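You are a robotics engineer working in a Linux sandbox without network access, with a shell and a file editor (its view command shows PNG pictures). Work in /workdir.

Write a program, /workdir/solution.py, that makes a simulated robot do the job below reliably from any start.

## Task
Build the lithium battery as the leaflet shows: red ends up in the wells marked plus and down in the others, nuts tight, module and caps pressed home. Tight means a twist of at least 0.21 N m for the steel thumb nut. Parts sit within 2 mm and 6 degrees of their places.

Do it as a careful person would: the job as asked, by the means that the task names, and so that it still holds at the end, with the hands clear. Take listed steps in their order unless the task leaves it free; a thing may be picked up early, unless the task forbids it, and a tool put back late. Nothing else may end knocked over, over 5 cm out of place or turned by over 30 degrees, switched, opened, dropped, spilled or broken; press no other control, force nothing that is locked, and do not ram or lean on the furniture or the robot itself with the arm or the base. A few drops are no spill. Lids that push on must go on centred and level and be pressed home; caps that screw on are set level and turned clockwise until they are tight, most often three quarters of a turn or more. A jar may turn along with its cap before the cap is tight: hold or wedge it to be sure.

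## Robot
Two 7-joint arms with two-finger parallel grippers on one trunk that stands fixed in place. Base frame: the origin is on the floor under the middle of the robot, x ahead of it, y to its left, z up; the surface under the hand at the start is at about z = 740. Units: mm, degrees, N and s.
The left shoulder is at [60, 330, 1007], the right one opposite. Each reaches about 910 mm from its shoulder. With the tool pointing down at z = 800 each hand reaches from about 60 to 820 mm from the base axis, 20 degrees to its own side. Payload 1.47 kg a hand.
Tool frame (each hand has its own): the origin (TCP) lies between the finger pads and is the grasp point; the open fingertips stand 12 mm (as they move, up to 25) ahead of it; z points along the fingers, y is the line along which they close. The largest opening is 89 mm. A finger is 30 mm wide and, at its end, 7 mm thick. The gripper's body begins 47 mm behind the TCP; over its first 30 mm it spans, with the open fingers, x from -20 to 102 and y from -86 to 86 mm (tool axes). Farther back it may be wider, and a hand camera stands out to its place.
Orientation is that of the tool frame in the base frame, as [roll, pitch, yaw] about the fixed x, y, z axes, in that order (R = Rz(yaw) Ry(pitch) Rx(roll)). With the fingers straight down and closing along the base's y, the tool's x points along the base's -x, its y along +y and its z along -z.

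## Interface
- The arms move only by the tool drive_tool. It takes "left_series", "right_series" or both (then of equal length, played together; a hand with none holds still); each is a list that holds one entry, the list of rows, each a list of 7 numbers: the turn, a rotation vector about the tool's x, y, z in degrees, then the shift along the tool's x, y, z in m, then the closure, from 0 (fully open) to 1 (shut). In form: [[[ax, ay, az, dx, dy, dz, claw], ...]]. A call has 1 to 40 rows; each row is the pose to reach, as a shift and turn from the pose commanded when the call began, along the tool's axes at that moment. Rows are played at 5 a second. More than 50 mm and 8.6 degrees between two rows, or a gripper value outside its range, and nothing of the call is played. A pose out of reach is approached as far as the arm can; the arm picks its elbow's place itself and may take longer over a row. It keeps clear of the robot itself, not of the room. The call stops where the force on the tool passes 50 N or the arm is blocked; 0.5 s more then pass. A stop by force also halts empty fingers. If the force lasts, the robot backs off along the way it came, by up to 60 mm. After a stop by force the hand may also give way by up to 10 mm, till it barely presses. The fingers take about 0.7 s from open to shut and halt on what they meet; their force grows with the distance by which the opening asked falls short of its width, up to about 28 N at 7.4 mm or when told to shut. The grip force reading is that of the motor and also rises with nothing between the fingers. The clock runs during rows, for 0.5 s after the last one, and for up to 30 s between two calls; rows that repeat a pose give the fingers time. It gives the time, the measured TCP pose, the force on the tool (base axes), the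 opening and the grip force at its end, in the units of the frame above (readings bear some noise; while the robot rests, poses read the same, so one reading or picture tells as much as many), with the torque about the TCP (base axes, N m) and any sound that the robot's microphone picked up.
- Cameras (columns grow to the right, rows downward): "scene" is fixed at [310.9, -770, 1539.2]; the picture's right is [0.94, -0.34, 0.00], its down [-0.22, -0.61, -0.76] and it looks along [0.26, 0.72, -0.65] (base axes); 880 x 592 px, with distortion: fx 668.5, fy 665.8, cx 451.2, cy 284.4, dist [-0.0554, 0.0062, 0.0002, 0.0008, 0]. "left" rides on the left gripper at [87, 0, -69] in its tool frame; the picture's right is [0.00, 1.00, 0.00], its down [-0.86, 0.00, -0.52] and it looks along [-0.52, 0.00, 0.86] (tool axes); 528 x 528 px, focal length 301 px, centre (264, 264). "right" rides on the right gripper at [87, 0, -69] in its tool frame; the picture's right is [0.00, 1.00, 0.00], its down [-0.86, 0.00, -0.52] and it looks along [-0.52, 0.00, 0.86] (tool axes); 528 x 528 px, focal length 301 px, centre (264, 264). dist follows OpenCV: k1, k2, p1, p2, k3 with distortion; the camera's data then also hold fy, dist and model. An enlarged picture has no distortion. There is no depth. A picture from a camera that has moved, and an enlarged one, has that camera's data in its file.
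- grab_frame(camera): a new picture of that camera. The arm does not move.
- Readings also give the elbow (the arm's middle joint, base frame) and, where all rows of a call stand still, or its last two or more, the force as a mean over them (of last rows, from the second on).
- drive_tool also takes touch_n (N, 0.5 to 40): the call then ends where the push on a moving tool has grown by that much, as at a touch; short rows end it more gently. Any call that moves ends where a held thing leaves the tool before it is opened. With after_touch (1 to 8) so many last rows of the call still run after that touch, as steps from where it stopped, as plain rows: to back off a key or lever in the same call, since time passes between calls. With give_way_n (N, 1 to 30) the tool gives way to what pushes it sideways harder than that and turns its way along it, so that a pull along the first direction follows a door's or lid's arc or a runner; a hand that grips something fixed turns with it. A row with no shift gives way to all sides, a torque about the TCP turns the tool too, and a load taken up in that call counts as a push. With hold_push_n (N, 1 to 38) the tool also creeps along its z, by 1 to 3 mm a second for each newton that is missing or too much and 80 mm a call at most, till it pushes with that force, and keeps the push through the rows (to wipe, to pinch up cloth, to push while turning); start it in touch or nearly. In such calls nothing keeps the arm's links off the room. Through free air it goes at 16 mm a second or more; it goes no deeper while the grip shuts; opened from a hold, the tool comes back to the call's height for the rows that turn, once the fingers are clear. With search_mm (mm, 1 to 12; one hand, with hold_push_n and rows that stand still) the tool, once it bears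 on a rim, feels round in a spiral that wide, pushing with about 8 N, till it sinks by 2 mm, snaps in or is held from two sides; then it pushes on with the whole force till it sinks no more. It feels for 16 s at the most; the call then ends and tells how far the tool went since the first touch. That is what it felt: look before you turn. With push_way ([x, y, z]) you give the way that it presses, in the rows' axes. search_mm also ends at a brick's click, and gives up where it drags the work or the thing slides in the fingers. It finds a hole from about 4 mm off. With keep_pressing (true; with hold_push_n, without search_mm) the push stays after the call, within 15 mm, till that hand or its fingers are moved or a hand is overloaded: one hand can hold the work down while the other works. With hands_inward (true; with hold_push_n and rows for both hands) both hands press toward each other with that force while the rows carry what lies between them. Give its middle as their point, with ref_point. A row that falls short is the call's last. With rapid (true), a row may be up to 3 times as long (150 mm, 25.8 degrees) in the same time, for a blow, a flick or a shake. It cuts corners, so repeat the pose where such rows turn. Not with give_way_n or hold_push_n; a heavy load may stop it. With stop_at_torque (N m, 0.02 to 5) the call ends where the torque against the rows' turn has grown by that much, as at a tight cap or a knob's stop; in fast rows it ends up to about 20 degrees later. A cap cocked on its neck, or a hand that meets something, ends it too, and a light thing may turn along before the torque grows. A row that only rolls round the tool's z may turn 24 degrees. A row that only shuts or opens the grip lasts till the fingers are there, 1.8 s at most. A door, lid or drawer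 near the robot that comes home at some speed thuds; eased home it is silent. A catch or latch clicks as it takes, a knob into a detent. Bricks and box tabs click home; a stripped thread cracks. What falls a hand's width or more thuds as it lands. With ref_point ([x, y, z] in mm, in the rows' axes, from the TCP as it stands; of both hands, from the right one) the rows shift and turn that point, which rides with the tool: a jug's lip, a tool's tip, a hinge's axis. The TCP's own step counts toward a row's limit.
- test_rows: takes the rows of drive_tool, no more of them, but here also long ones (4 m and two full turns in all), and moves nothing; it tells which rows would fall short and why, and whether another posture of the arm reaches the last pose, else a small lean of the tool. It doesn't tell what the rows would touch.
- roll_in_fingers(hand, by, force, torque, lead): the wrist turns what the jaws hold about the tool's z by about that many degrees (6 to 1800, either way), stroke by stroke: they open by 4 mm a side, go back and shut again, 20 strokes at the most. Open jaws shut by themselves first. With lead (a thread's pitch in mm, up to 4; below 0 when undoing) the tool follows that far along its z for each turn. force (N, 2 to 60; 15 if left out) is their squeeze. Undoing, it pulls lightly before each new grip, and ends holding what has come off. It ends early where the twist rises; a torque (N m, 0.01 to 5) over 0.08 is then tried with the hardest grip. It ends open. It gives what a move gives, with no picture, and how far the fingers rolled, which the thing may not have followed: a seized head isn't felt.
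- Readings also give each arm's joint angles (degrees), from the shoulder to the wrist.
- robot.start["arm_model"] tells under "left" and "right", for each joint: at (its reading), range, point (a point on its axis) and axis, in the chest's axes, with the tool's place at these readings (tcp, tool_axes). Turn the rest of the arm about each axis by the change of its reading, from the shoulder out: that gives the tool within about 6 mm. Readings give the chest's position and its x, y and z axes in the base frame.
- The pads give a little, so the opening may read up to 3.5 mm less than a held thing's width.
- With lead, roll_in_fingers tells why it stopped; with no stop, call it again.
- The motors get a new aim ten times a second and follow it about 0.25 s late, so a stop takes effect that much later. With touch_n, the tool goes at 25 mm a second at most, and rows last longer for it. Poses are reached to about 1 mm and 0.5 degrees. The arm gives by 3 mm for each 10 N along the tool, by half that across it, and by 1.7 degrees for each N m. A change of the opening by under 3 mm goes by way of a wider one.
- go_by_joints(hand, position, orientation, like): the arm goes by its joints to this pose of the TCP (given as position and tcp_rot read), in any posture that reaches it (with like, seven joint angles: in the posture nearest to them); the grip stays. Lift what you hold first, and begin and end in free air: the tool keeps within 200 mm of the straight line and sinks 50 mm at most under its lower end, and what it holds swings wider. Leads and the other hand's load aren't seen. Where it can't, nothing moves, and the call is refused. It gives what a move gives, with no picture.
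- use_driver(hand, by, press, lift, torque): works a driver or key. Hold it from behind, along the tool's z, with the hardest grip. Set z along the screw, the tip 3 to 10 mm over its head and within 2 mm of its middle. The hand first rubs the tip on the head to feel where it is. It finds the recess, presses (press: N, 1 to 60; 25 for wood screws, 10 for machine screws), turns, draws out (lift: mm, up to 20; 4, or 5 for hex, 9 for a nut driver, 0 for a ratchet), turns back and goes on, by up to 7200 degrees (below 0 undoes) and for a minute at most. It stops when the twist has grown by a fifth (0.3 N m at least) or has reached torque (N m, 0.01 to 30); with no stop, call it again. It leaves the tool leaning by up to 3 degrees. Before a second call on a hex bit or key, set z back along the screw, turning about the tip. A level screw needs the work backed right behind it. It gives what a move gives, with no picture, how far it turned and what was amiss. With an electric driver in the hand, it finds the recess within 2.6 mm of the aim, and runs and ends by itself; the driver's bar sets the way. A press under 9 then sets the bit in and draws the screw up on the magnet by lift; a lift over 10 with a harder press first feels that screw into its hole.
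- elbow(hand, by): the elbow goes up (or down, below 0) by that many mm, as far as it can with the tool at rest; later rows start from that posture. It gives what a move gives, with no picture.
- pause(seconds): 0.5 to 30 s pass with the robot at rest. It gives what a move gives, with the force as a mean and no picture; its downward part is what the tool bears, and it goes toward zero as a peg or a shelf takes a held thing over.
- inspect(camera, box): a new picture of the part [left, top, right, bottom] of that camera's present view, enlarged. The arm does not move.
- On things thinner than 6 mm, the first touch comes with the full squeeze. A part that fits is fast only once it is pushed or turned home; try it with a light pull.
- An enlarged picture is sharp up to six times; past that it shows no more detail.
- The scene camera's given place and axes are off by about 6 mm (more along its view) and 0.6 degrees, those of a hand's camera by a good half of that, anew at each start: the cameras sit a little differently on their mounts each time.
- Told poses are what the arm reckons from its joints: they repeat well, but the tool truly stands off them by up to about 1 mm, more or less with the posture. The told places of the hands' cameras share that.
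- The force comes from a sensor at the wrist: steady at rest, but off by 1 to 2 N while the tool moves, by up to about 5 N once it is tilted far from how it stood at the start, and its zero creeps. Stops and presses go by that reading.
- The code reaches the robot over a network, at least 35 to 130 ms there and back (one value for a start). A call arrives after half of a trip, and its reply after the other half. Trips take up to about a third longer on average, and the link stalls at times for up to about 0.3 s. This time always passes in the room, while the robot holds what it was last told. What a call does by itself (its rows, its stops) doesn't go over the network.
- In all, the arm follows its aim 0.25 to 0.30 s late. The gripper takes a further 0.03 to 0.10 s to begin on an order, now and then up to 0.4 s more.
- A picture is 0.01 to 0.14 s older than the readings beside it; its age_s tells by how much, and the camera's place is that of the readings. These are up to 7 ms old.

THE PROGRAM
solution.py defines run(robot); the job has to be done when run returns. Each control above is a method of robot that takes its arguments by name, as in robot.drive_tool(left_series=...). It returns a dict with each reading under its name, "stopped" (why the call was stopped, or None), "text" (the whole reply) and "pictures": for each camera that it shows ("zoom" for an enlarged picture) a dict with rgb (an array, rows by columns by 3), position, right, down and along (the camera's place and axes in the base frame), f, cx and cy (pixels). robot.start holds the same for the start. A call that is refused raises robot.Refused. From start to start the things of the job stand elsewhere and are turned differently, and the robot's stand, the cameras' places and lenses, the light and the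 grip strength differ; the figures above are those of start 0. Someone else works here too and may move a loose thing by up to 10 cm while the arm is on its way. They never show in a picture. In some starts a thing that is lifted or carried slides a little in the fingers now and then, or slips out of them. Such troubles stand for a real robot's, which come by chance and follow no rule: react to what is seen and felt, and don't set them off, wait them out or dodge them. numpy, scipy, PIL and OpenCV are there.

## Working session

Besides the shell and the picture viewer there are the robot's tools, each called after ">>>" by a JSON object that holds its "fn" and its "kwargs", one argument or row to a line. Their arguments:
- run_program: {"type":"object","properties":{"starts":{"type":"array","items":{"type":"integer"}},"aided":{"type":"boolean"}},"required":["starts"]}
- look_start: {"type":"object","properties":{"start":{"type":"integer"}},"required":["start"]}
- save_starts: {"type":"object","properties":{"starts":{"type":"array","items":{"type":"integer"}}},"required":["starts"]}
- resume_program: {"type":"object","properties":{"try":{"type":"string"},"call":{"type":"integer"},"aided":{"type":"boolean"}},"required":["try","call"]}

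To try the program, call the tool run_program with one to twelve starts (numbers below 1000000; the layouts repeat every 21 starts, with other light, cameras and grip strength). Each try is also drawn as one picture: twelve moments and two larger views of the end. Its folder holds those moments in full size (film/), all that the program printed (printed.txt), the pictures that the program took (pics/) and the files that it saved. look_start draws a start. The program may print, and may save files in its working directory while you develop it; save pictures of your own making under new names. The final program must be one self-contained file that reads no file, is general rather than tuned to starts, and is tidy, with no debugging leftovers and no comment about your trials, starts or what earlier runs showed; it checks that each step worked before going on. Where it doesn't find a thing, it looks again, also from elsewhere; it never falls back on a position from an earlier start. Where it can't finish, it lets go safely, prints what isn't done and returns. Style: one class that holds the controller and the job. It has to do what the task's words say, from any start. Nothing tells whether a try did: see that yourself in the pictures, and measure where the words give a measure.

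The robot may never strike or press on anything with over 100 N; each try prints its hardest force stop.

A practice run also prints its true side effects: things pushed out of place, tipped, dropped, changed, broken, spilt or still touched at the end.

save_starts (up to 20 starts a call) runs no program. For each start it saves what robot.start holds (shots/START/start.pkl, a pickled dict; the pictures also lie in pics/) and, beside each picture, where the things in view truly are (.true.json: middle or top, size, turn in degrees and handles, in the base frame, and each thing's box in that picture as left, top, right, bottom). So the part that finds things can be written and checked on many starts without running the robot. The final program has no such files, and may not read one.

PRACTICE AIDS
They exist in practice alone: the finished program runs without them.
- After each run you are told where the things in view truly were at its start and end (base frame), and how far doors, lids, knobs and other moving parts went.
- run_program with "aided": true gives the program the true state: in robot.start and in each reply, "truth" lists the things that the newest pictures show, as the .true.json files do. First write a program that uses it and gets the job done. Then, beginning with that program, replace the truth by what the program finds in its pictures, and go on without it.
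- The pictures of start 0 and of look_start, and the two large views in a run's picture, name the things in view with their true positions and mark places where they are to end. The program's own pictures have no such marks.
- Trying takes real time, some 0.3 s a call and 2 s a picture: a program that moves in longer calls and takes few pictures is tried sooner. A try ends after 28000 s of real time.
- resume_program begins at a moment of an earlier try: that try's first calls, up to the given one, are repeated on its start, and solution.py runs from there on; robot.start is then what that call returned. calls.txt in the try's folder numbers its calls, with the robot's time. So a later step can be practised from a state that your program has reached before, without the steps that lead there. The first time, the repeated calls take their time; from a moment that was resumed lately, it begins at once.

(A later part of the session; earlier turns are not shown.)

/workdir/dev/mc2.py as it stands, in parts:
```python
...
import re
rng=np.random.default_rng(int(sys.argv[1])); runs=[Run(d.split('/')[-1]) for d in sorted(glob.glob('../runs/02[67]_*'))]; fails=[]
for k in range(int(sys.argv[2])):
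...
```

```bash
cd /workdir; cat src/b_core.py src/c_sight.py; cat dev/x_stress.py
```

```text
    def __init__(self, robot):
        self.robot, self.readings = robot, dict(robot.start)
        chest = shifted(robot.start["chest position"])
        chest[:3, :3] = np.transpose(robot.start["chest axes"])
        self.arms, self.eye, self.mount, self.opening, self.aimed = {}, {}, {}, {}, {}
        self.bias, self.settled, self.snaps = {hand: np.zeros(3) for hand in HANDS}, False, 0
        for self.hand in HANDS:
            picture = robot.start["pictures"][self.hand]
            self.arms[self.hand] = arm_of(robot.start["arm_model"][self.hand], chest)
            self.eye[self.hand] = Record(pose=inverse(self.tool()) @ camera_of(picture), f=picture["f"],
                                         half=len(picture["rgb"]) / 2)
            self.mount[self.hand], self.opening[self.hand], self.aimed[self.hand] = np.eye(4), WIDEST, self.tool()
        self.things, self.seated, self.to_come = [], [], dict(COUNTS)
        self.load, self.holder, self.offered = None, None, False
        self.walls, self.brink = np.full(2, np.inf), -np.inf
        self.failures, self.mistaken, self.surveys, self.done, self.called = [], [], 0, [], time.monotonic()

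    # ------------------------------------------------------------ motion of the working hand

    def read(self, name):
        return np.array(self.readings[f"{self.hand}_{name}"], float)

    def tool(self):
        return frame(Rotation.from_euler("xyz", self.read("tcp_rot"), degrees=True).as_rotvec(degrees=True),
                     self.read("position") + self.bias[self.hand])

    def call(self, control, aim=None, may_stop=False, **arguments):
        """Uses a control, keeps track of aim and load, and raises Trouble if the call is refused or cut short."""
        try:
            reply = getattr(self.robot, control)(**arguments)
        except self.robot.Refused as refusal:
            raise Refusal(f"{control} was refused: {refusal}")
        self.readings.update(reply)
        self.called = time.monotonic()
        self.snaps += "heard: snap" in reply["text"]
        self.settled = aim is None
        if reply["stopped"] or "hold_push_n" in arguments:
            aim = self.tool() @ shifted(-GIVE * (self.read("ft_force") @ self.tool()[:3, :3]))
        if aim is not None:
            self.aimed[self.hand] = aim
        if self.load:
            self.load.thing.pose = self.tool() @ self.load.pose
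            if self.read("finger_gap") < max(self.load.way.width - 6, 0.8) or "left the" in str(reply["stopped"]):
                lost, self.load = self.load.thing, None
                self.forget(lost)
                raise Trouble(f"the {lost.kind} slipped out of the fingers")
        if reply["stopped"] and not may_stop:
            raise Trouble(f"the {self.hand} hand was stopped: {reply['stopped']}")
        return reply

    def stay_in_touch(self):
        """Keeps the link to the robot alive during long computations."""
        if time.monotonic() - self.called > 15:
            self.call("pause", seconds=0.5)

    def drive(self, rows, gap=None, **options):
        """Plays rows of turns and shifts (mm) from the pose aimed at last, with an opening of the fingers."""
        gap = self.opening[self.hand] = self.opening[self.hand] if gap is None else gap
        series = [[*np.multiply(row, [1, 1, 1, 1e-3, 1e-3, 1e-3]).tolist(), float(1 - gap / WIDEST)] for row in rows]
        aim = self.aimed[self.hand] @ frame(rows[-1][:3], rows[-1][3:])
        return self.call("drive_tool", aim, bool(options), **{f"{self.hand}_series": [series]}, **options)

    def move(self, *tools, step=45.0, dwell=0, **options):
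        """Drives the tool along straight lines through the poses, `step` mm a row; returns whether it was stopped."""
        poses = [self.aimed[self.hand]]
        for tool in tools:
            turn, shift = turn_of(inverse(poses[-1]) @ tool), (tool - poses[-1])[:3, 3]
            shares = np.linspace(0, 1, int(max(length(shift) / step, length(turn) / 8)) + 2)[1:, None]
            poses += [*shifted(shares * shift) @ poses[-1] @ frame(shares * turn)]
        for stretch in np.array_split(poses[1:] + poses[-1:] * dwell, (len(poses) + dwell) // 23 + 1):
            rows = inverse(self.aimed[self.hand]) @ stretch
            if self.drive(np.c_[turn_of(rows), rows[:, :3, 3]], **options)["stopped"]:
                return True
        return False

    def feel(self, *tools, force=4, step=4.5):
        """Moves slowly through the poses till something is touched; returns how far above the last one it ends."""
        self.move(*tools, step=step, touch_n=force)
        return self.tool()[2, 3] - tools[-1][2, 3]

    def press(self, force, **options):
        """Pushes straight down with a force, and eases off again."""
        self.drive(np.zeros((6, 6)), hold_push_n=force, push_way=(-self.tool()[2, :3]).tolist(), **options)
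        self.move(self.tool())

    def open_to(self, gap):
        if gap != self.opening[self.hand]:
            self.drive(np.zeros((1, 6)), gap)

    def go(self, joints, tool=None):
        """Goes to a posture by the joints, or by rows along the same way if that is refused."""
        arm, start = self.arms[self.hand], self.read("joint angles")
        tool = tool_of(arm, joints) if tool is None else tool
        try:
            self.call("go_by_joints", tool, hand=self.hand, position=(tool[:3, 3] - self.bias[self.hand]).tolist(),
                      like=joints.tolist(), orientation=Rotation.from_matrix(tool[:3, :3]).as_euler("xyz", degrees=True).tolist())
        except Refusal:
            self.move(*tool_of(arm, np.linspace(start, joints, int(abs(joints - start).max() / 5) + 2))[1:-1], tool)

    def outside(self):
        """Points on the hand and its load, in the tool's axes."""
        points = hand_points(float(self.read("finger_gap")))
        load = [placed(self.load.pose, self.load.thing.shape.hull)] if self.load else []
        return np.vstack([points.fingers, points.front, points.back, *load])

    def leeway(self, route, points, relief):
        """By how much a way through postures keeps the points of the hand, and the arm, off everything."""
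        path = np.linspace(route[:-1], route[1:], 70).reshape(-1, 7)
        return min(clearance(relief, tool_of(self.arms[self.hand], path), points, 12).min(),
                   self.room(self.hand, path, relief).min() + 25,
                   np.interp(self.spacing(self.hand, path).min(), (-100, 0), (1, SKIM + 3)))

    def posture(self, tool):
        joints = postures(self.arms[self.hand], tool, slack=5)
        if np.isnan(joints[0]):
            raise Trouble(f"the {self.hand} hand cannot reach {tool[:3, 3].round()}")
        return joints

    def travel(self, tool):
        """Goes to a tool pose through free air, in an arch if the straight way is too low."""
        start, end = self.read("joint angles"), self.posture(tool)
        points, relief = self.outside(), self.relief_without(self.load and self.load.thing)
        routes = [[start, end]] + [[start, (start + end) / 2 - arch * np.eye(7)[1], end] for arch in (6, 14, 26)]
        margins = [self.leeway(route, points, relief) for route in routes]
        if max(margins) < 0:
            raise Trouble(f"no free way leads to {tool[:3, 3].round()}")
        for joints in routes[np.argmax(margins)][1:-1]:
            self.go(joints)
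        self.go(end, tool)

    def rest(self):
        self.travel(tool_of(self.arms[self.hand], self.arms[self.hand].rest))

    def use(self, hand):
        """Makes a hand the working one; the other goes to rest."""
        if hand != self.hand:
            self.rest()
            self.hand = hand

    # ------------------------------------------------------------ sight

    def make_view(self, picture, hand, tool, gap):
        """A picture in log RGB with its camera's pose; the hand's own pixels are blanked."""
        view = Record(hand=hand, tool=tool, told=camera_of(picture), f=float(picture["f"]), centre=np.float32([picture["cx"], picture["cy"]]) - 0.5,
                      image=np.log(cv2.GaussianBlur(picture["rgb"].astype(np.float32), (0, 0), 0.8) + 10))
        solids = np.r_[finger_solids(gap), hand_solids(gap)[:7]] + [0, 0, 0, 1, 1, 1, 0]
        return self.blanked(view, [placed(tool, skin([solid], 8)) for solid in solids])

    def blanked(self, view, clouds):
        """The view without the pixels that clouds of points span."""
        blank, back = np.zeros(view.image.shape[:2], np.uint8), inverse(self.camera(view))
        for points in clouds:
            points = placed(back, points)
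            pixels = np.clip(self.pixels(view, points[points[:, 2] > 10]), -3e4, 3e4)
            if len(pixels):
                cv2.fillConvexPoly(blank, cv2.convexHull(pixels.astype(np.int32)), 1)
        return varied(view, image=np.where(blank[..., None], np.float32(np.nan), view.image))

    def camera(self, view):
        return view.told @ self.mount[view.hand]

    @staticmethod
    def pixels(view, points):
        return points[..., :2] * (view.f / np.maximum(points[..., 2:], 1e-3)) + view.centre

    def colours(self, view, points):
        """The picture's log RGB at points in the camera's axes; nan where it shows nothing."""
        pixels = self.pixels(view, points.reshape(-1, 3)).astype(np.float32)
        padded = np.resize(np.clip(pixels, -9, 9999), (len(pixels) // 1024 + 1, 1024, 2))
        values = cv2.remap(view.image, padded, None, cv2.INTER_LINEAR, borderValue=(np.nan,) * 3)
        return values.reshape(-1, 3)[:len(pixels)].reshape(points.shape)

    def hidden(self, view, points, things):
        """Which points lie behind the things."""
        eye, covered = self.camera(view)[:3, 3], np.zeros(len(points), bool)
        for thing in things:
            back = inverse(thing.pose)
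            covered |= (entry(thing.shape.solids, placed(back, eye), spun(back, points - eye), 0.95) < 1).any(0)
        return covered

    @staticmethod
    def outline(samples, eyes, slack=0):
        """For eyes in a shape's axes: which samples show or nearly so, where, and their outward directions."""
        point, tangent, normal, behind = (samples[:, i:i + 3] for i in (0, 3, 6, 9))
        sight = eyes[..., None, :] - point
        shows = ((sight * normal).sum(-1) >= -slack) & ((sight * behind).sum(-1) <= slack)
        outward = np.cross(tangent, sight)
        outward /= length(outward)[..., None] + 1e-9
        return shows, point + outward * samples[:, 15:], outward

    @staticmethod
    def contrast(step, colour):
        """How well steps in relative brightness per channel go with the colours of their edges."""
        along = np.einsum("...i,...i", step, np.float32(colour))
        if colour.any(-1).all():
            return along
        return np.where(colour.any(-1), along, 1.5 * np.sqrt(np.einsum("...i,...i", step, step)))

    def evidence(self, model, turns, spots, views, reach):
        """How well the outline stands out for each spot and turn, comparing points `reach` inside and outside it."""
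        samples = model.samples[np.linspace(0, len(model.samples) - 1, min(len(model.samples), 160)).astype(int)]
        (total, count), tiles = np.zeros((2, len(spots), len(turns))), (spots[:, :2] // 80) @ [1, 1000]
        bulk = model.solids[:4]
        for view in views:
            self.stay_in_touch()
            back = inverse(self.camera(view))
            centres, local = placed(back, spots).astype(np.float32), back @ turns
            local[:, :3, 3] -= back[:3, 3]
            aside = abs(self.pixels(view, centres) - len(view.image) / 2).max(1)
            inside = aside < len(view.image) / 2 + view.f * model.size / abs(centres[:, 2])
            groups = [np.flatnonzero(inside & (tiles == tile)) for tile in np.unique(tiles[inside])]
            for batch in (part for group in groups for part in np.array_split(group, len(group) * len(turns) // 15000 + 1)):
                eyes = inverse(shifted(centres[batch].mean(0)) @ local)[:, :3, 3]
                shows, points, outward = self.outline(samples, eyes)
                eyes = eyes[np.nonzero(shows)[0]]
                shows[shows] = (entry(bulk, eyes, points[shows] - eyes, 0.95) > 1).all(0)
                rows, columns = np.nonzero(shows)
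                points, outward = placed(local, points)[shows], spun(local, outward)[shows]
                inner, outer = (self.colours(view, centres[batch, None] + np.float32(points + side * outward))
                                for side in (-reach, reach))
                gain = np.clip(self.contrast(inner - outer, samples[columns, 12:15]), 0, 1)
                per_turn = csr_matrix(np.eye(len(turns), dtype=np.float32))[rows]
                total[batch] += np.nan_to_num(gain) @ per_turn
                count[batch] += np.float32(np.isfinite(gain)) @ per_turn
        return total / (count + 0.4 * len(samples))

    def match_edges(self, thing, view, reach, visible):
        """Looks across the outline for the picture's edges: points, directions, offsets, strengths, pixel sizes."""
        camera = self.camera(view)
        shows, points, outward = self.outline(thing.shape.samples, placed(inverse(thing.pose), camera[:3, 3]))
        shows &= visible
        points, outward = placed(thing.pose, points[shows]), spun(thing.pose, outward[shows])
        local, across = placed(inverse(camera), points), spun(inverse(camera), outward)
        pixel = abs(local[:, 2]) / view.f
        stride = np.maximum(reach / 10, 0.4 * pixel)[:, None]
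        steps = np.arange(-13, 14)
        profile = np.exp(self.colours(view, local[:, None] + (stride * steps)[..., None] * across[:, None]))
        seen = np.isfinite(profile[:, 9:18]).all((1, 2))
        profile, stride = profile[seen], stride[seen]
        change = (profile[:, :-4] - profile[:, 4:]) / np.nanmean(profile, 1, keepdims=True)
        strength = np.nan_to_num(self.contrast(change, thing.shape.samples[shows][seen][:, None, 12:15]))
        before, at, after = strength[:, :-2], strength[:, 1:-1], strength[:, 2:]
        peaks = np.where((at >= before) & (at >= after), np.clip(at, 0, 0.8) / (1 + (steps[3:-3] / 8) ** 2), 0)
        pick = np.arange(len(peaks)), peaks.argmax(1)
        between = (before - after)[pick] / np.minimum(2 * (before - 2 * at + after)[pick], -1e-6)
        offset = (steps[3:-3][pick[1]] + np.clip(between, -0.5, 0.5)) * stride[:, 0]
        return points[seen], outward[seen], offset, np.clip((peaks[pick] - 0.05) / 0.15, 0, 1), pixel[seen]

    def unhidden(self, thing, view, others):
        eye = placed(inverse(thing.pose), self.camera(view)[:3, 3])
        shows, points, _ = self.outline(thing.shape.samples, eye, 8)
        points = placed(thing.pose, points)
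        shows &= np.isfinite(self.colours(view, placed(inverse(self.camera(view)), points))[:, 0])
        if shows.any():
            near = [t for t in others if t is not thing
                    and length(t.pose[:2, 3] - thing.pose[:2, 3]) < t.shape.size + thing.shape.size + 100]
            shows[shows] = ~self.hidden(view, points[shows], near + [thing])
        return shows

    def fit(self, things, views, reach, doubt=(20, 20, 20, 20, 20, 20), axes=np.eye(4), hand=None):
        """Draws the things' outlines onto the pictures' edges, and with `hand` corrects that camera's mount too.

        `doubt` says how far each pose may be off: shifts and turns about the given axes.
        Each thing gets its `quality` (the share of its outline found), `seen` and `merit`.
        """
        self.stay_in_touch()
        starts, size = [thing.pose for thing in things], 6 * len(things) + 6
        stiffness = np.kron(np.eye(2), axes[:3, :3]) @ np.diag(np.array(doubt, float) ** -2) @ np.kron(np.eye(2), axes[:3, :3].T)
        reaches = [reach, reach] + list(np.geomspace(reach, 0.8, int(1.5 * np.log2(reach)) + 2)[1:])
        for turn, reach in enumerate(reaches + [0.8]):
            if turn in (0, len(reaches) - 1):
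                visible = [[self.unhidden(thing, view, self.things) for view in views] for thing in things]
            rows, found = [np.zeros((0, size + 3))], [[np.zeros(0)] for _ in things]
            for i, thing in enumerate(things):
                for view, mask in zip(views, visible[i]):
                    if not mask.any():
                        continue
                    points, outward, offset, strength, pixel = self.match_edges(thing, view, reach, mask)
                    row = np.zeros((len(points), size + 3))
                    row[:, 6 * i:6 * i + 6] = np.c_[outward, np.radians(np.cross(points - thing.pose[:3, 3], outward))]
                    if view.hand == hand:
                        back = inverse(self.camera(view))
                        across = spun(back, outward)
                        row[:, -9:-3] = -np.c_[across, np.radians(np.cross(placed(back, points), across))]
                    row[:, -3:] = np.c_[offset, strength, np.hypot(0.6 * pixel, 0.15)]
                    rows.append(row)
                    found[i].append(strength * (abs(offset) < 0.45 + 1.2 * pixel))
            if turn == len(reaches):
                break
            rows = np.vstack(rows)
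            slope, (offset, strength, noise) = rows[:, :-3], rows[:, -3:].T
            prior, pull = np.eye(size) * 1e-2, np.zeros(size)
            for i, (thing, start) in enumerate(zip(things, starts)):
                part = slice(6 * i, 6 * i + 6)
                prior[part, part] = 10 * stiffness
                pull[part] = 10 * stiffness @ np.r_[start[:3, 3] - thing.pose[:3, 3], turn_of(start @ inverse(thing.pose))]
            step, noise = np.zeros(size), np.maximum(noise, reach / 5)
            for _ in range(5):
                weight = strength / (noise ** 2 + (offset - slope @ step) ** 2)
                step = np.linalg.solve(slope.T * weight @ slope + prior, slope.T @ (weight * offset) + pull)
            for thing, move in zip(things, step.reshape(-1, 6)):
                thing.pose = shifted(move[:3]) @ about(thing.pose, move[3:], thing.pose[:3, 3])
            if hand:
                self.mount[hand] = self.mount[hand] @ frame(step[-3:], step[-6:-3])
        for thing, hits in zip(things, map(np.concatenate, found)):
            thing.seen, thing.quality = len(hits), hits.sum() / max(len(hits), 1)
            thing.merit = thing.seen * thing.quality ** 4


class _Enough(BaseException): pass
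_Traced = BatteryBuilder
class BatteryBuilder(_Traced):
    _armed = False; _limit = 1850
    def stress(self):
        self._rng = np.random.default_rng(int(self.robot.start['pictures']['left']['rgb'].sum()) % 100000)
        cells = any(abs(t.pose[2, 2]) < 0.5 for t in self.of_kind('cell')); self._due = False
        chosen = set(self._rng.choice(12, 8, replace=False)) if cells else {12, 13, 14, 16, 17 + int(self._rng.integers(2))}
        _log('STRESS', cells, sorted(map(int, chosen)))
        for i, (kind, seat) in enumerate(SEATS):
            if i == 15 or i > 16 and i not in chosen: continue
            if kind == 'cell': self.persist(self.make_room)
            self._due = i in chosen or cells and i > 11
            try: self.persist(self.bring, kind, seat)
            except Trouble as t:
                _log('GAVE UP', kind, i); print('GAVE UP', kind, i)
                if kind in ('cell', 'lid'): return
    def persist(self, step, *a):
        if step.__name__ == 'bring': self.save(f'bring {a[0]}')
        seen = []
        for _ in range(6):
            try: return step(*a)
            except Trouble as trouble:
                seen.append(str(trouble))
                if seen.count(str(trouble)) > 1 and str(trouble).startswith('no ') : self.save('stuck'); self.attempt(self.get_clear); break
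                self.recover(trouble)
        raise Trouble('gave up')
    def build(self):
        try:
            self.attempt(self.unfold); self.find_station(); self.persist(self.find_parts); self.stress()
        except _Enough: _log('TIME UP'); print('time up')
        except BaseException: _tb.print_exc(file=_LOG); print('CRASH', _tb.format_exc()[-300:])
        self.save('end')
    def call(self, *a, **k):
        if self.readings['time_s'] > self._limit and not self.load: raise _Enough()
        return super().call(*a, **k)
    def attempt(self, *steps):
        for step in steps:
            try: step()
            except Trouble as trouble: _log(f'! attempt: {trouble}')
    def recover(self, trouble):
        _log(f"!! RECOVER {trouble}"); self.save('recover'); self._recovering = True
        self.attempt(self.get_clear, self.get_clear, self.let_go, self.find_parts)
    def carry_to(self, tool, above):
        self._armed = getattr(self, '_due', False); 
        try: super().carry_to(tool, above)
        finally: self._armed = False
    def move(self, *tools, **o):
        if self._armed and o.get('step') == 16 and len(tools) > 3:
            self._armed = self._due = False; n = len(tools); k = int(self._rng.uniform(1, n - 1 if self._rng.random() < 0.6 else min(n - 1, 12))) + 1
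            if k > 8: super().move(*tools[:k - 6], **o)
            part = tools[max(k - 6, 0) if k > 8 else 0:k + 1]; rows = inverse(self.aimed[self.hand]) @ np.array(part); rows = np.c_[turn_of(rows), rows[:, :3, 3] / 1000]
            if length(np.diff(np.r_[np.zeros((1, 6)), rows], axis=0)[:, 3:]).max() > 0.048 or length(np.diff(np.r_[np.zeros((1, 6)), rows], axis=0)[:, :3]).max() > 8.4:
                super().move(*part[:-1], **o); part = part[-1:]; rows = np.zeros((1, 6)); part = [self.aimed[self.hand]]
            claws = [1 - self.opening[self.hand] / WIDEST] * (len(rows) - 2) + [1 - min(self.load.way.width + 5, WIDEST) / WIDEST] * min(2, len(rows))
            load, self.load = self.load, None
            self.call('drive_tool', part[-1], **{f'{self.hand}_series': [[[*r.tolist(), float(c)] for r, c in zip(rows, claws)]]})
            _log('DROP', load.thing.kind, k, n, (self.tool() @ load.pose - self.holder.pose)[:3, 3].round())
            self.opening[self.hand] = min(load.way.width + 5, WIDEST); self.forget(load.thing)
            raise Trouble(f'the {load.thing.kind} was dropped')
        return super().move(*tools, **o)
    def take(self, move, *a):
        if move.thing.kind == 'divider': _log('TAKE', move.hand, move.way.width, move.grip[:3, 3].round(), 'lean', angle_between((move.start @ move.grip)[:3, 2], -Z).round(), a)
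        return super().take(move, *a)
    def shove(self, thing):
        r = super().shove(thing); _log('SHOVE', thing.kind, thing.pose[:3, 3].round(), r); return r
```

```bash
cd /workdir; grep -n "==\|Trouble\|divider" runs/029_start125/trace.txt | tail -50 | cut -c1-200; cat dev/rv.py dev/y8.py dev/mv.py
```

```text
25:    search divider v[34, 35, 36] 10.2s: [ 571.1 -138.   784. ] t0 q0.97 n467
33:== bring cell call 76 t148 done 0 MB282
52:== bring cell call 99 t183 done 0 MB282
71:== bring cell call 120 t218 done 0 MB287
90:== bring cell call 140 t252 done 0 MB287
109:== bring cell call 160 t284 done 0 MB287
129:== bring cell call 181 t321 done 0 MB287
149:== bring cell call 202 t356 done 0 MB287
172:== bring cell call 228 t392 done 0 MB287
191:== bring cell call 249 t423 done 0 MB287
210:== bring cell call 270 t455 done 0 MB287
229:== bring cell call 291 t488 done 0 MB291
248:== bring cell call 311 t519 done 0 MB291
269:== bring divider call 333 t558 done 0 MB291
270:PLAN divider left final=True cost3.1 [ 571. -138.  784.]->[635.  62. 799.] lean 8/7 w2 grip[-2.7  0.  42.1] 0.9s
274:    follow divider True q0.94 n148 d[-1.6 -0.  -0. ] r[ 0.  -0.   0.2] at [ 569.4 -138.   784. ] v[337, 338]
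276:    follow divider True q0.94 n64 d[-0.3 -0.1 -0. ] r[-0.  0.  0.] at [ 569.1 -138.1  784. ] v[341]
281:DROP divider 2 28 [ -76. -184.   69.]
282:!! RECOVER the divider was dropped
283:== recover call 344 t571 done 0 MB291
292:    search divider* v[349, 350, 351] 23.8s: [ 573.8 -109.3  768.2] t95 q0.94 n424*
296:    search divider v[380, 383] 0.2s: 
297:    search divider* v[380, 383] 0.1s: 
298:    search divider* v[380, 383] 1.2s: [ 573.3 -109.8  768.9] t95 q0.95 n153*
299:    search divider+ v[380, 383] 0.6s: 
300:EXAMINED divider [ 573.3 -109.8  768.9] t95 q0.95
303:    follow divider True q0.51 n108 d[-1.2 -0.2  0. ] r[-0.1 -0.3  0. ] at [634.9  61.1 793. ] v[386, 387]
304:== bring lid call 387 t634 done 0 MB356
319:== recover call 400 t652 done 0 MB356
327:    follow divider False q0.16 n345 d[0. 0. 0.] r[0. 0. 0.] at [ 572.3 -110.   768.9] v[405, 406, 407]
356:== recover call 549 t991 done 0 MB397
381:== stuck call 685 t1315 done 0 MB397
383:== end call 685 t1315 done 0 MB397
"""replay views of a traced run"""
import sys,os; sys.path.insert(0,'/workdir/dev')
os.environ.setdefault('OMP_NUM_THREADS','1'); os.environ.setdefault('OPENBLAS_NUM_THREADS','1')
from off import *
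import io,zlib
def unpack(data):
    class U(pickle.Unpickler):
        def persistent_load(s,k): return SHAPES[k] if isinstance(k,str) else PINCHES[k[0]][k[1]]
    return U(io.BytesIO(zlib.decompress(data))).load()
class Run:
    def __init__(s,name):
        s.dir=(glob.glob(f'/workdir/runs/{name}')+glob.glob('/workdir/runs/%s_start%s'%tuple((name.split('_')+[0])[:2]))+glob.glob(f'/workdir/runs/{name}*'))[0]; s.views={}; s.follows=[]; f=open(s.dir+'/fits.pkl','rb')
        while True:
            try: r=pickle.load(f)
            except Exception: break
            if r[0]=='view': s.views[r[1]]=r[2:]
            else: s.follows.append(r[1:])
        s.states=sorted(int(p.split('state')[-1][:-4]) for p in glob.glob(s.dir+'/state*.pkl'))
    def at(s,n):
        k=max([k for k in s.states if k<=n],default=s.states[0]); b=BatteryBuilder.__new__(BatteryBuilder)
        vars(b).update(unpack(open(f'{s.dir}/state{k}.pkl','rb').read())); b.shapes=dict(SHAPES,holder=b.holder.shape); b.holder.shape.kind='holder'; b.called=np.inf; b.mistaken=getattr(b,'mistaken',[]); b.surveys=getattr(b,'surveys',1); b.holder.shape.fallen=False; b.to_come={k:b.to_come[k] for k in COUNTS}; [vars(t.shape).update(haunt=getattr(t.shape,'haunt',None),core=getattr(t.shape,'core',t.shape.hull*.7)) for t in b.things]; b.brink=getattr(b,"brink",b.walls[0]-640); b.walls=np.array([b.brink+700,b.holder.pose[1,3]+655]); b.seated=getattr(b,'seated',SEATS[:19-sum(b.to_come[k] for k in FALLEN)]); return b
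    def rgb(s,n): return cv2.imread(f'{s.dir}/v{n}.jpg')
    def view(s,b,n):
        pic,hand,tool,gap=s.views[n]; v=b.make_view(dict(pic,rgb=s.rgb(n)[:,:,::-1]),hand,tool,gap); v.n=n; v.tool=tool; return v
    def fits(s,n,kind=None): return [f for f in s.follows if n in f[0] and kind in (None,f[1])]
    def overlay(s,n):
        b=s.at(n); last={}
        for f in s.fits(n): last[(f[1],*(f[2][:2,3]//12))]=f; b.mount=f[4]
        b.things=[Record(kind=f[1],shape=b.shapes[f[1]],pose=f[3]) for f in last.values()]
        im=show(b,s.view(b,n),b.things); cv2.putText(im,str(n),(4,20),0,.7,(255,255,255),2); return im
def sheet(ims,cols,size=None,name='a'):
    ims=[cv2.resize(i,(size,size),interpolation=cv2.INTER_AREA) if size else i for i in ims]; cv2.imwrite(f'/workdir/view/{name}.png',mont(ims,cols))
if __name__=='__main__':
    r=Run(sys.argv[1]); ns=[int(a) for a in sys.argv[2:] if a.isdigit()]
    sheet([r.rgb(n) if 'raw' in sys.argv else r.overlay(n) for n in ns],min(3,len(ns)),420 if len(ns)>2 else None)
"""replay recorded views through the real survey / sits code"""
from rv import *
import resource
class P(BatteryBuilder):
    def look(s,*a): return s.r.view(s,s.queue.pop(0))
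    def aim(s,*a): pass
    def use(s,h): pass
    def open_to(s,g): pass
def at(run,n):
    r=Run(run); b=r.at(n); b.__class__=P; b.r=r; b.queue=[k for k in sorted(r.views) if k>n]; return b
if __name__=='__main__':
  for run in sys.argv[1:]:
    tr=open(Run(run).dir+'/trace.txt').read(); import re
    n=int(re.search(r'== recover call (\d+)',tr[tr.rindex('== bring lid'):]).group(1))
    b=at(run,n); b.queue=[k for k in sorted(b.r.views) if k<=n][-2:]; print(run,n,'sits',b.sits('lid',dict(SEATS)['lid']),b.holder.quality)
    b=at(run,n); t0=time.time(); new=b.survey(); print([desc(t) for t in new],desc(b.holder),f'{time.time()-t0:.0f}s',resource.getrusage(0).ru_maxrss//1024,flush=True)
"""sheet of overlays from several runs: RUN:n,n RUN:n  [raw] [cols=3] [size=420]"""
from rv import *
ims=[]; opt=dict(a.split('=') for a in sys.argv[1:] if '=' in a)
for a in sys.argv[1:]:
    if ':' in a:
        name,ns=a.split(':'); r=Run(name+'/') if False else Run(name)
        for n in map(int,ns.split(',')):
            ims.append(r.rgb(n) if 'raw' in sys.argv else r.overlay(n))
sheet(ims,int(opt.get('cols',3)),int(opt.get('size',420)))
```

```bash
cd /workdir; sed -n 268,320p runs/029_start125/trace.txt | cut -c1-200; cd dev; python3 mv.py 029_125:386,387 raw cols=2 size=600; for f in ../runs/02[5-9]_start*/trace.txt; do grep -H "follow divider" $f | grep "793\.\|792\.\|794\." | cut -c1-150; done | awk '{print $1,$4,$5,$6}' | sed 's/..\/runs\///;s/.trace.txt://' | column -c 200
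```

```text
    follow cell True q0.79 n156 d[-0.2  0.  -0.1] r[-0.8  0.9  0. ] at [601.5 -37.7 794.9] v[332, 333]
== bring divider call 333 t558 done 0 MB291
PLAN divider left final=True cost3.1 [ 571. -138.  784.]->[635.  62. 799.] lean 8/7 w2 grip[-2.7  0.  42.1] 0.9s
TAKE left 2 [ 0.  3. 42.] lean 8.0 ()
  #334 t560 l drive1 [606.3 -45.1 910.1] g10.5 F[0.7 0.5 0.1] Mz0.01   
  #335 t562 l go_by [ 568.8 -138.3  960.6] g10.5 F[ 0.7  0.2 -0.4] Mz0.02   
    follow divider True q0.94 n148 d[-1.6 -0.  -0. ] r[ 0.  -0.   0.2] at [ 569.4 -138.   784. ] v[337, 338]
  #339 t565 l drive3 [ 566.9 -137.7  853.7] g10.5 F[ 0.3  0.5 -0.5] Mz0.01   
    follow divider True q0.94 n64 d[-0.3 -0.1 -0. ] r[-0.  0.  0.] at [ 569.1 -138.1  784. ] v[341]
  #342 t568 l drive8 [ 567.  -138.   826.1] g10.5 F[0.8 0.4 0.1] Mz0.01 {'touch_n': 4}  
  #343 t569 l drive1 [ 567.  -138.   826.3] g2.1 F[0.8 0.5 0.2] Mz0.04   
    WAY n27 top89 mean59  0.2s
  #344 t571 l drive3 [ 556.9 -122.1  862. ] g8.0 F[ 0.7  0.4 -0.1] Mz0.02   
DROP divider 2 28 [ -76. -184.   69.]
!! RECOVER the divider was dropped
== recover call 344 t571 done 0 MB291
  #345 t572 l drive2 [ 557.1 -122.2  911.8] g8.0 F[ 0.7  0.5 -0.2] Mz0.01   
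  #346 t574 l drive1 [ 557.3 -122.3  911.9] g88.9 F[0.6 0.5 0.1] Mz0.01   
  #347 t576 l go_by [ 640.8  282.3 1174.2] g88.9 F[ 0.9  0.4 -0.2] Mz0.00   
  #354 t580 l go_by [ 576.2  273.7 1177.6] g88.9 F[ 0.4  0.6 -0.4] Mz0.01   
  #361 t585 l go_by [ 500.3  346.8 1240.5] g88.9 F[ 0.4  0.4 -0.2] Mz0.02   
  #362 t586 r go_by [ 638.3 -143.4 1172.1] g88.9 F[-0.3  0.1 -0.5] Mz0.00   
  #369 t591 r go_by [ 583.  -177.  1176.9] g88.9 F[-0.6  0.1 -0.2] Mz0.05   
    follow holder True q0.74 n3265 d[ 1.3 -0.1 -0. ] r[0.  0.  0.3] at [636.   62.1 751. ] v[349, 350, 351]
    search divider* v[349, 350, 351] 23.8s: [ 573.8 -109.3  768.2] t95 q0.94 n424*
survey 2 {} MB 356
  #378 t623 r go_by [590.1 -69.1 912.6] g88.9 F[ 0.   0.2 -0.3] Mz0.01   
  #381 t627 r go_by [ 613.8 -124.1  912.8] g88.9 F[-0.2  0.5 -0.4] Mz-0.01   
    search divider v[380, 383] 0.2s: 
    search divider* v[380, 383] 0.1s: 
    search divider* v[380, 383] 1.2s: [ 573.3 -109.8  768.9] t95 q0.95 n153*
    search divider+ v[380, 383] 0.6s: 
EXAMINED divider [ 573.3 -109.8  768.9] t95 q0.95
  #384 t633 r go_by [646.6  68.8 971.8] g88.9 F[-0.1  0.3 -0.7] Mz-0.01   
    follow holder True q0.88 n937 d[ 0.  -0.7  0.1] r[ 0.1  0.  -0.5] at [636.   61.4 751. ] v[386, 387]
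    follow divider True q0.51 n108 d[-1.2 -0.2  0. ] r[-0.1 -0.3  0. ] at [634.9  61.1 793. ] v[386, 387]
== bring lid call 387 t634 done 0 MB356
PLAN lid right final=True cost0.5 [476.  62. 751.]->[636.  61. 822.] lean 0/0 w60 grip[ 0.   0.  35.8] 0.3s
  #388 t635 r drive1 [646.6  68.9 971.9] g70.0 F[-0.1  0.3 -0.5] Mz-0.02   
  #389 t638 r go_by [476.9  62.8 921.7] g70.0 F[-0.1  0.3 -0.2] Mz0.00   
    follow lid True q0.94 n832 d[-0.7 -0.8  0. ] r[ 0.   0.  -0.3] at [475.7  61.4 750.9] v[391, 392]
  #393 t641 r drive3 [475.5  61.3 807.5] g70.0 F[ 0.   0.4 -0.1] Mz0.00   
    follow lid True q0.92 n268 d[-0.3 -0.2  0. ] r[ 0. -0. -0.] at [475.5  61.3 750.9] v[395]
  #396 t644 r drive6 [475.6  61.3 786.5] g70.0 F[-0.1  0.6 -0.3] Mz0.00 {'touch_n': 4}  
  #397 t646 r drive1 [475.2  61.4 786.7] g59.8 F[-0.9 -0.4 -0.3] Mz0.06   
    WAY n16 top105 mean80  0.3s
  #398 t648 r drive5 [496.5  62.7 819.7] g59.8 F[-0.1  0.6 -2.8] Mz0.00   
  #399 t650 r drive9 [560.6  63.  875.6] g59.8 F[-0.4  0.4 -3. ] Mz-0.03   
  #400 t652 r drive1 [560.6  63.1 876. ] g64.8 F[-0.3  0.3 -0.2] Mz-0.01   
DROP lid 9 17 [-75.   2.  89.]
!! RECOVER the lid was dropped
== recover call 400 t652 done 0 MB356
  #401 t653 r drive2 [560.9  62.8 921.4] g64.8 F[ 0.1  0.2 -0.7] Mz-0.01   bash: column: command not found
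```

View /workdir/view/a.png

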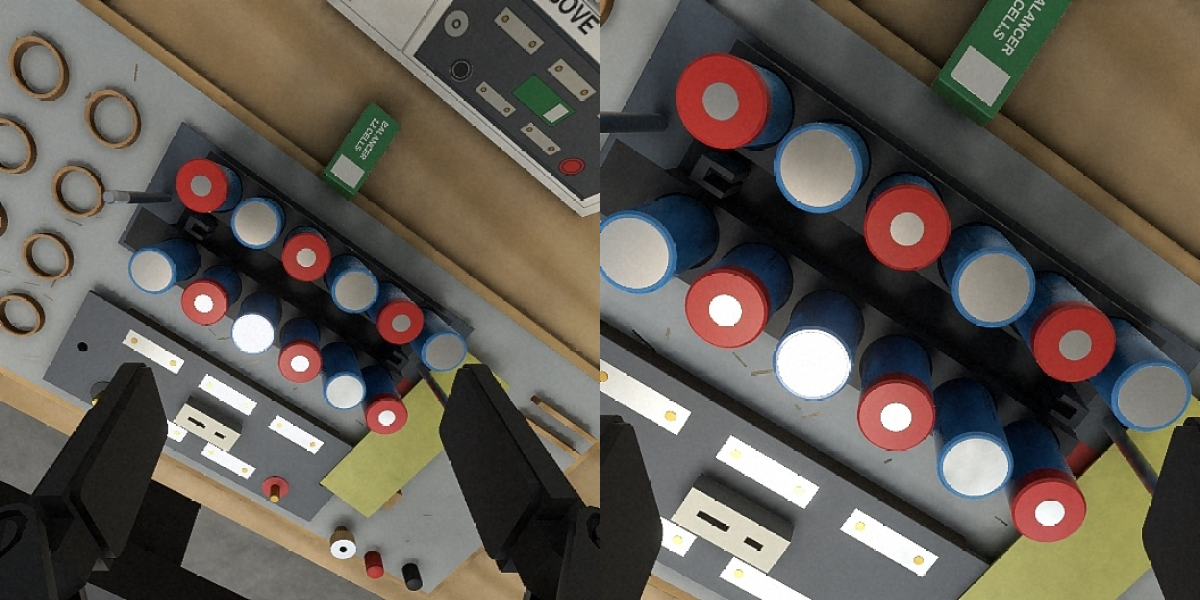

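```bash
cd /workdir; for f in runs/02[3-9]_start*/trace.txt; do grep -H "follow divider" $f | grep " 79[234]\.[0-9 ]*\] v" | cut -c1-150; done | awk '{printf "%s %s %s %s | ", $1,$4,$5,$6}' | sed 's/runs\///g;s/.trace.txt://g;s/_start/_/g' | fold -w 220; echo; for k in cell lid module "red cap" "black cap"; do echo "$k"; cat runs/02[5-9]_start*/trace.txt | grep "follow $k True" | awk '{for(i=1;i<=NF;i++) if($i ~ /^q0/) print substr($i,2,3)}' | sort | uniq -c | tr '\n' ' '; echo; done
```

```text
025_126 True q0.79 n134 | 025_129 True q0.84 n136 | 025_133 True q0.81 n108 | 025_134 True q0.67 n136 | 025_140 True q0.81 n102 | 025_141 True q0.80 n126 | 025_143 True q0.56 n136 | 025_144 True q0.52 n136 | 025_146 True
 q0.56 n108 | 026_148 True q0.74 n102 | 026_149 True q0.76 n92 | 026_151 True q0.56 n98 | 026_152 True q0.56 n103 | 026_153 True q0.60 n96 | 026_157 True q0.72 n98 | 026_159 True q0.66 n100 | 026_160 True q0.56 n135 | 02
6_166 True q0.74 n94 | 027_169 False q0.25 n108 | 027_169 False q0.20 n108 | 027_169 True q1.00 n100 | 027_170 True q1.00 n99 | 027_172 True q1.00 n108 | 027_173 True q1.00 n99 | 027_174 False q0.44 n108 | 027_174 False 
q0.29 n108 | 027_178 True q1.00 n108 | 027_179 True q1.00 n99 | 027_180 True q1.00 n101 | 027_181 True q1.00 n105 | 027_184 True q1.00 n62 | 027_187 True q1.00 n108 | 028_10 True q0.99 n103 | 028_10 False q0.39 n136 | 02
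8_10 True q0.90 n91 | 028_14 True q0.96 n93 | 028_14 True q0.67 n108 | 028_14 True q0.77 n49 | 028_14 True q0.96 n95 | 028_15 True q1.00 n102 | 028_15 False q0.43 n136 | 028_15 True q1.00 n103 | 028_17 True q1.00 n105 | 
028_17 False q0.40 n128 | 028_17 True q0.94 n108 | 028_2 False q0.22 n108 | 028_2 False q0.23 n108 | 028_2 True q0.93 n95 | 028_2 True q0.54 n136 | 028_2 True q0.57 n61 | 028_2 True q0.63 n587 | 028_2 True q0.54 n108 | 0
28_2 True q0.69 n48 | 028_2 True q0.98 n96 | 028_7 True q1.00 n101 | 028_7 True q0.59 n108 | 028_7 True q0.56 n58 | 028_7 True q0.87 n105 | 028_8 False q0.15 n56 | 028_8 False q0.28 n32 | 028_8 True q0.97 n98 | 028_8 Tru
e q0.53 n108 | 028_8 True q0.63 n63 | 028_8 True q0.91 n93 | 029_107 False q0.27 n108 | 029_107 False q0.22 n108 | 029_107 True q1.00 n62 | 029_112 False q0.27 n108 | 029_112 False q0.24 n102 | 029_112 True q1.00 n108 | 
029_113 False q0.28 n108 | 029_113 False q0.26 n108 | 029_115 False q0.30 n108 | 029_115 False q0.21 n108 | 029_115 True q1.00 n107 | 029_118 True q1.00 n106 | 029_119 None q0.29 n8 | 029_119 None q0.00 n6 | 029_119 True
 q1.00 n108 | 029_120 False q0.42 n108 | 029_120 False q0.25 n108 | 029_120 True q1.00 n106 | 029_121 False q0.30 n108 | 029_121 False q0.23 n108 | 029_121 True q1.00 n62 | 029_125 True q0.51 n108 | 
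cell
      1 0.2       2 0.4      52 0.5     267 0.6     744 0.7     928 0.8     255 0.9 
lid
      1 0.4       1 0.6       5 0.7      97 0.8     205 0.9 
module
      1 0.6       6 0.7      16 0.8      39 0.9 
red cap
      2 0.5       2 0.6      13 0.7       6 0.8       3 0.9 
black cap
      2 0.5       1 0.6       4 0.7      16 0.8      18 0.9 
```

```bash
cd /workdir; for s in 121 118 125 112; do echo == $s; awk '/== bring lid/{p=1} p' runs/029_start$s/trace.txt | grep "DROP\|search lid\|survey\|follow holder" | cut -c1-140 | head -9; done
```

```text
== 121
DROP lid 10 15 [-49.   2. 105.]
    search lid* v[467, 468, 469] 60.5s: 
    follow holder True q0.74 n1550 d[1.2 0.2 0. ] r[0.  0.  0.4] at [485.8 -37.7 751. ] v[467, 468, 469]
survey 3 {'lid': -1} MB 399
    search lid* v[511, 512, 513] 85.5s: 
    follow holder True q0.71 n4977 d[-0.3 -0.3  0.1] r[-0. -0. -0.] at [485.5 -38.1 751.1] v[511, 512, 513]
survey 4 {'lid': -1} MB 402
    search lid* v[560, 561, 562] 68.8s: 
    follow holder True q0.72 n2784 d[0.2 0.3 0. ] r[0.  0.  0.1] at [485.7 -37.7 751. ] v[560, 561, 562]
== 118
DROP lid 12 16 [-22.   1.  98.]
    search lid* v[379, 380, 381] 72.6s: 
    follow holder True q0.69 n3630 d[ 1.1  2.8 -0.1] r[-0.   0.1 -0.4] at [686.1  13.5 750.9] v[379, 380, 381]
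survey 2 {'lid': -1} MB 370
    search lid* v[424, 425, 426] 57.8s: 
    follow holder True q0.73 n1403 d[-0.1 -0.5 -0.1] r[ 0.   0.  -0.2] at [686.   13.  750.9] v[424, 425, 426]
survey 3 {'lid': -1} MB 396
    search lid* v[467, 468, 469] 87.4s: 
    follow holder True q0.63 n4853 d[-0.4 -0.1 -0.3] r[-0.1  0.1  0.4] at [685.6  12.9 750.7] v[467, 468, 469]
== 125
DROP lid 9 17 [-75.   2.  89.]
    search lid* v[405, 406, 407] 57.8s: 
    follow holder True q0.58 n1460 d[0.4 0.1 0. ] r[-0.   0.   0.6] at [636.4  61.5 751. ] v[405, 406, 407]
survey 3 {'lid': -1} MB 397
    search lid* v[447, 448, 449] 86.5s: 
    follow holder True q0.64 n4793 d[-0.3  0.1  0.1] r[ 0.   0.1 -0.5] at [636.1  61.5 751.1] v[447, 448, 449]
survey 4 {'lid': -1} MB 397
    search lid* v[497, 498, 499] 66.4s: 
    follow holder True q0.59 n2789 d[0.4 0.  0. ] r[-0.   0.1  0.3] at [636.5  61.6 751. ] v[497, 498, 499]
== 112
DROP lid 9 16 [-69.   2. 105.]
    search lid* v[466, 467, 468] 53.2s: 
    follow holder True q0.66 n1187 d[1.2 0.5 0. ] r[ 0.  -0.  -0.4] at [686.5 -89.2 751. ] v[466, 467, 468]
survey 3 {'lid': -1} MB 392
    search lid* v[506, 507, 508] 81.3s: 
    follow holder True q0.60 n4933 d[-0.3  0.1  0. ] r[-0.   0.1  0.2] at [686.2 -89.  751. ] v[506, 507, 508]
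survey 4 {'lid': -1} MB 392
    search lid* v[553, 554, 555] 63.0s: 
    follow holder True q0.63 n2626 d[ 0.2 -0.3  0. ] r[-0.1  0.  -0.2] at [686.4 -89.4 751. ] v[553, 554, 555]
```

```bash
cd /workdir; for s in 14 2 7 8; do echo == $s; grep -B3 -A2 "follow divider True q0.[5-7].* 79[234]\.[0-9 ]*\] v" runs/028_start$s/trace.txt | cut -c1-150 | head -14; done; cd dev; python3 mv.py 029_121:467,474 029_118:379,386 029_125:405,412 029_112:466,473 raw cols=4 size=400
```

```text
== 14
PLAN divider right final=True cost0.2 [484. -39. 793.]->[484. -39. 799.] lean 0/0 w2 grip[ 0.  -0.  37.4] 1.0s
TAKE right 2 [-0. -0. 37.] lean 0.0 ()
  #172 t317 r go_by [483.6 -39.  955.4] g10.0 F[0.4 0.3 0. ] Mz0.00   
    follow divider True q0.67 n108 d[-0.6 -0.4 -0. ] r[ 0.  -0.  -0.1] at [483.4 -39.3 792.9] v[174, 175]
  #176 t320 r drive3 [483.1 -39.4 861.4] g10.0 F[0.3 0.  0.4] Mz0.00   
    follow divider True q0.77 n49 d[ 0.5  0.8 -0. ] r[-0.   0.   0.2] at [483.8 -38.5 792.9] v[178]
  #179 t323 r drive8 [483.3 -39.5 830.3] g10.0 F[0.3 0.3 0.1] Mz0.00 {'touch_n': 4}  
  #180 t324 r drive1 [483.7 -39.7 830.3] g2.0 F[ 1.5 -0.5  0. ] Mz0.00   
== 2
TAKE left 2 [-0. -0. 37.] lean 0.0 ()
  #584 t1129 l go_by [535.3 -88.5 955.9] g10.1 F[-0.1 -0.3 -0.1] Mz0.02   stops so far: 1, the hardest at 50 N
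  #585 t1130 l pause [535.2 -88.5 955.4] g10.1 F[-0.4 -0.5  0.1] Mz0.02 {'seconds': 0.5}  stops so far: 1, the hardest at 50 N
    follow divider True q0.54 n136 d[-0.6 -0.9 -0. ] r[-0.  -0.   0.2] at [534.6 -89.1 792.9] v[586, 587]
  #588 t1132 l drive3 [534.3 -88.8 860.6] g10.1 F[0.  0.1 0. ] Mz0.01   stops so far: 1, the hardest at 50 N
  #589 t1133 l pause [534.4 -88.8 860.9] g10.1 F[-0.4  0.   0.1] Mz0.02 {'seconds': 0.5}  stops so far: 1, the hardest at 50 N
    follow divider True q0.57 n61 d[0.2 0.2 0. ] r[-0.  -0.  -0.1] at [534.8 -88.8 792.9] v[590]
  #591 t1135 l drive8 [534.8 -88.7 830.2] g10.1 F[-0.3 -0.2 -0.1] Mz0.01 {'touch_n': 4}  stops so far: 1, the hardest at 50 N
  #592 t1136 l drive1 [534.8 -88.7 830.4] g2.2 F[ 0.2 -0.2 -0.3] Mz0.00   stops so far: 1, the hardest at 50 N
--
  #619 t1163 r pause [ 620.7 -155.5 1145.2] g88.9 F[-1.  -0.2 -0.3] Mz0.01 {'seconds': 0.5}  stops so far: 1, the hardest at 50 N
  #625 t1167 r go_by [ 366.9 -234.5 1156.7] g88.9 F[-1.  -0.2  0.3] Mz0.02   stops so far: 1, the hardest at 50 N
  #626 t1168 r pause [ 366.9 -234.6 1156.7] g88.9 F[-1.1 -0.3  0.1] Mz0.02 {'seconds': 0.5}  stops so far: 1, the hardest at 50 N
    follow divider True q0.63 n587 d[-0.  -0.4  0. ] r[0.  0.  0.1] at [534.8 -89.3 792.9] v[605, 606, 607]
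== 7
  #410 t674 l go_by [ 500.3  347.  1239.8] g9.9 F[-0.1  0.1 -0.7] Mz0.00   
  #411 t675 r drive1 [ 500.  -346.6 1240.1] g10.6 F[ 0.3 -0.3 -0.4] Mz-0.01   
  #412 t678 r go_by [685.  -88.  956.4] g10.6 F[ 0.2 -0.2 -0.2] Mz-0.01   
    follow divider True q0.59 n108 d[ 1.5 -2.2  0. ] r[-0.   0.  -0.2] at [686.7 -90.3 792.8] v[414, 415]
  #416 t680 r drive3 [686.4 -91.1 860.6] g10.6 F[ 0.3 -0.3 -0.3] Mz0.00   
    follow divider True q0.56 n58 d[-2.   2.6  0. ] r[-0.  -0.  -0.4] at [684.7 -87.7 792.8] v[418]
  #419 t685 r drive8 [686.9 -90.5 830.3] g10.6 F[ 0.3 -0.5  0. ] Mz0.00 {'touch_n': 4}  
  #420 t686 r drive1 [685.7 -90.3 829.8] g2.0 F[-2.4 -0.6  0.2] Mz-0.06   
== 8
PLAN divider right final=True cost0.2 [484. -39. 793.]->[484. -39. 799.] lean 0/0 w2 grip[ 0.  -0.  37.4] 0.9s
TAKE right 2 [-0. -0. 37.] lean 0.0 ()
  #300 t542 r go_by [484.4 -39.  955.4] g10.0 F[ 0.4  1.  -0.1] Mz-0.01   
    follow divider True q0.53 n108 d[ 1.3 -0.2  0. ] r[-0.   0.  -0.3] at [485.6 -38.9 793. ] v[302, 303]
  #304 t545 r drive3 [485.5 -39.2 860.5] g10.0 F[0.1 1.1 0.1] Mz0.00   
    follow divider True q0.63 n63 d[-2.1  2.7  0. ] r[-0.   0.   0.2] at [483.5 -36.2 793. ] v[306]
  #307 t549 r drive8 [485.5 -39.3 830. ] g10.0 F[0.3 1.2 0.1] Mz0.00 {'touch_n': 4}  
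  #308 t550 r drive1 [485.  -39.1 830. ] g2.0 F[-1.4  1.3  0.3] Mz0.09   
```

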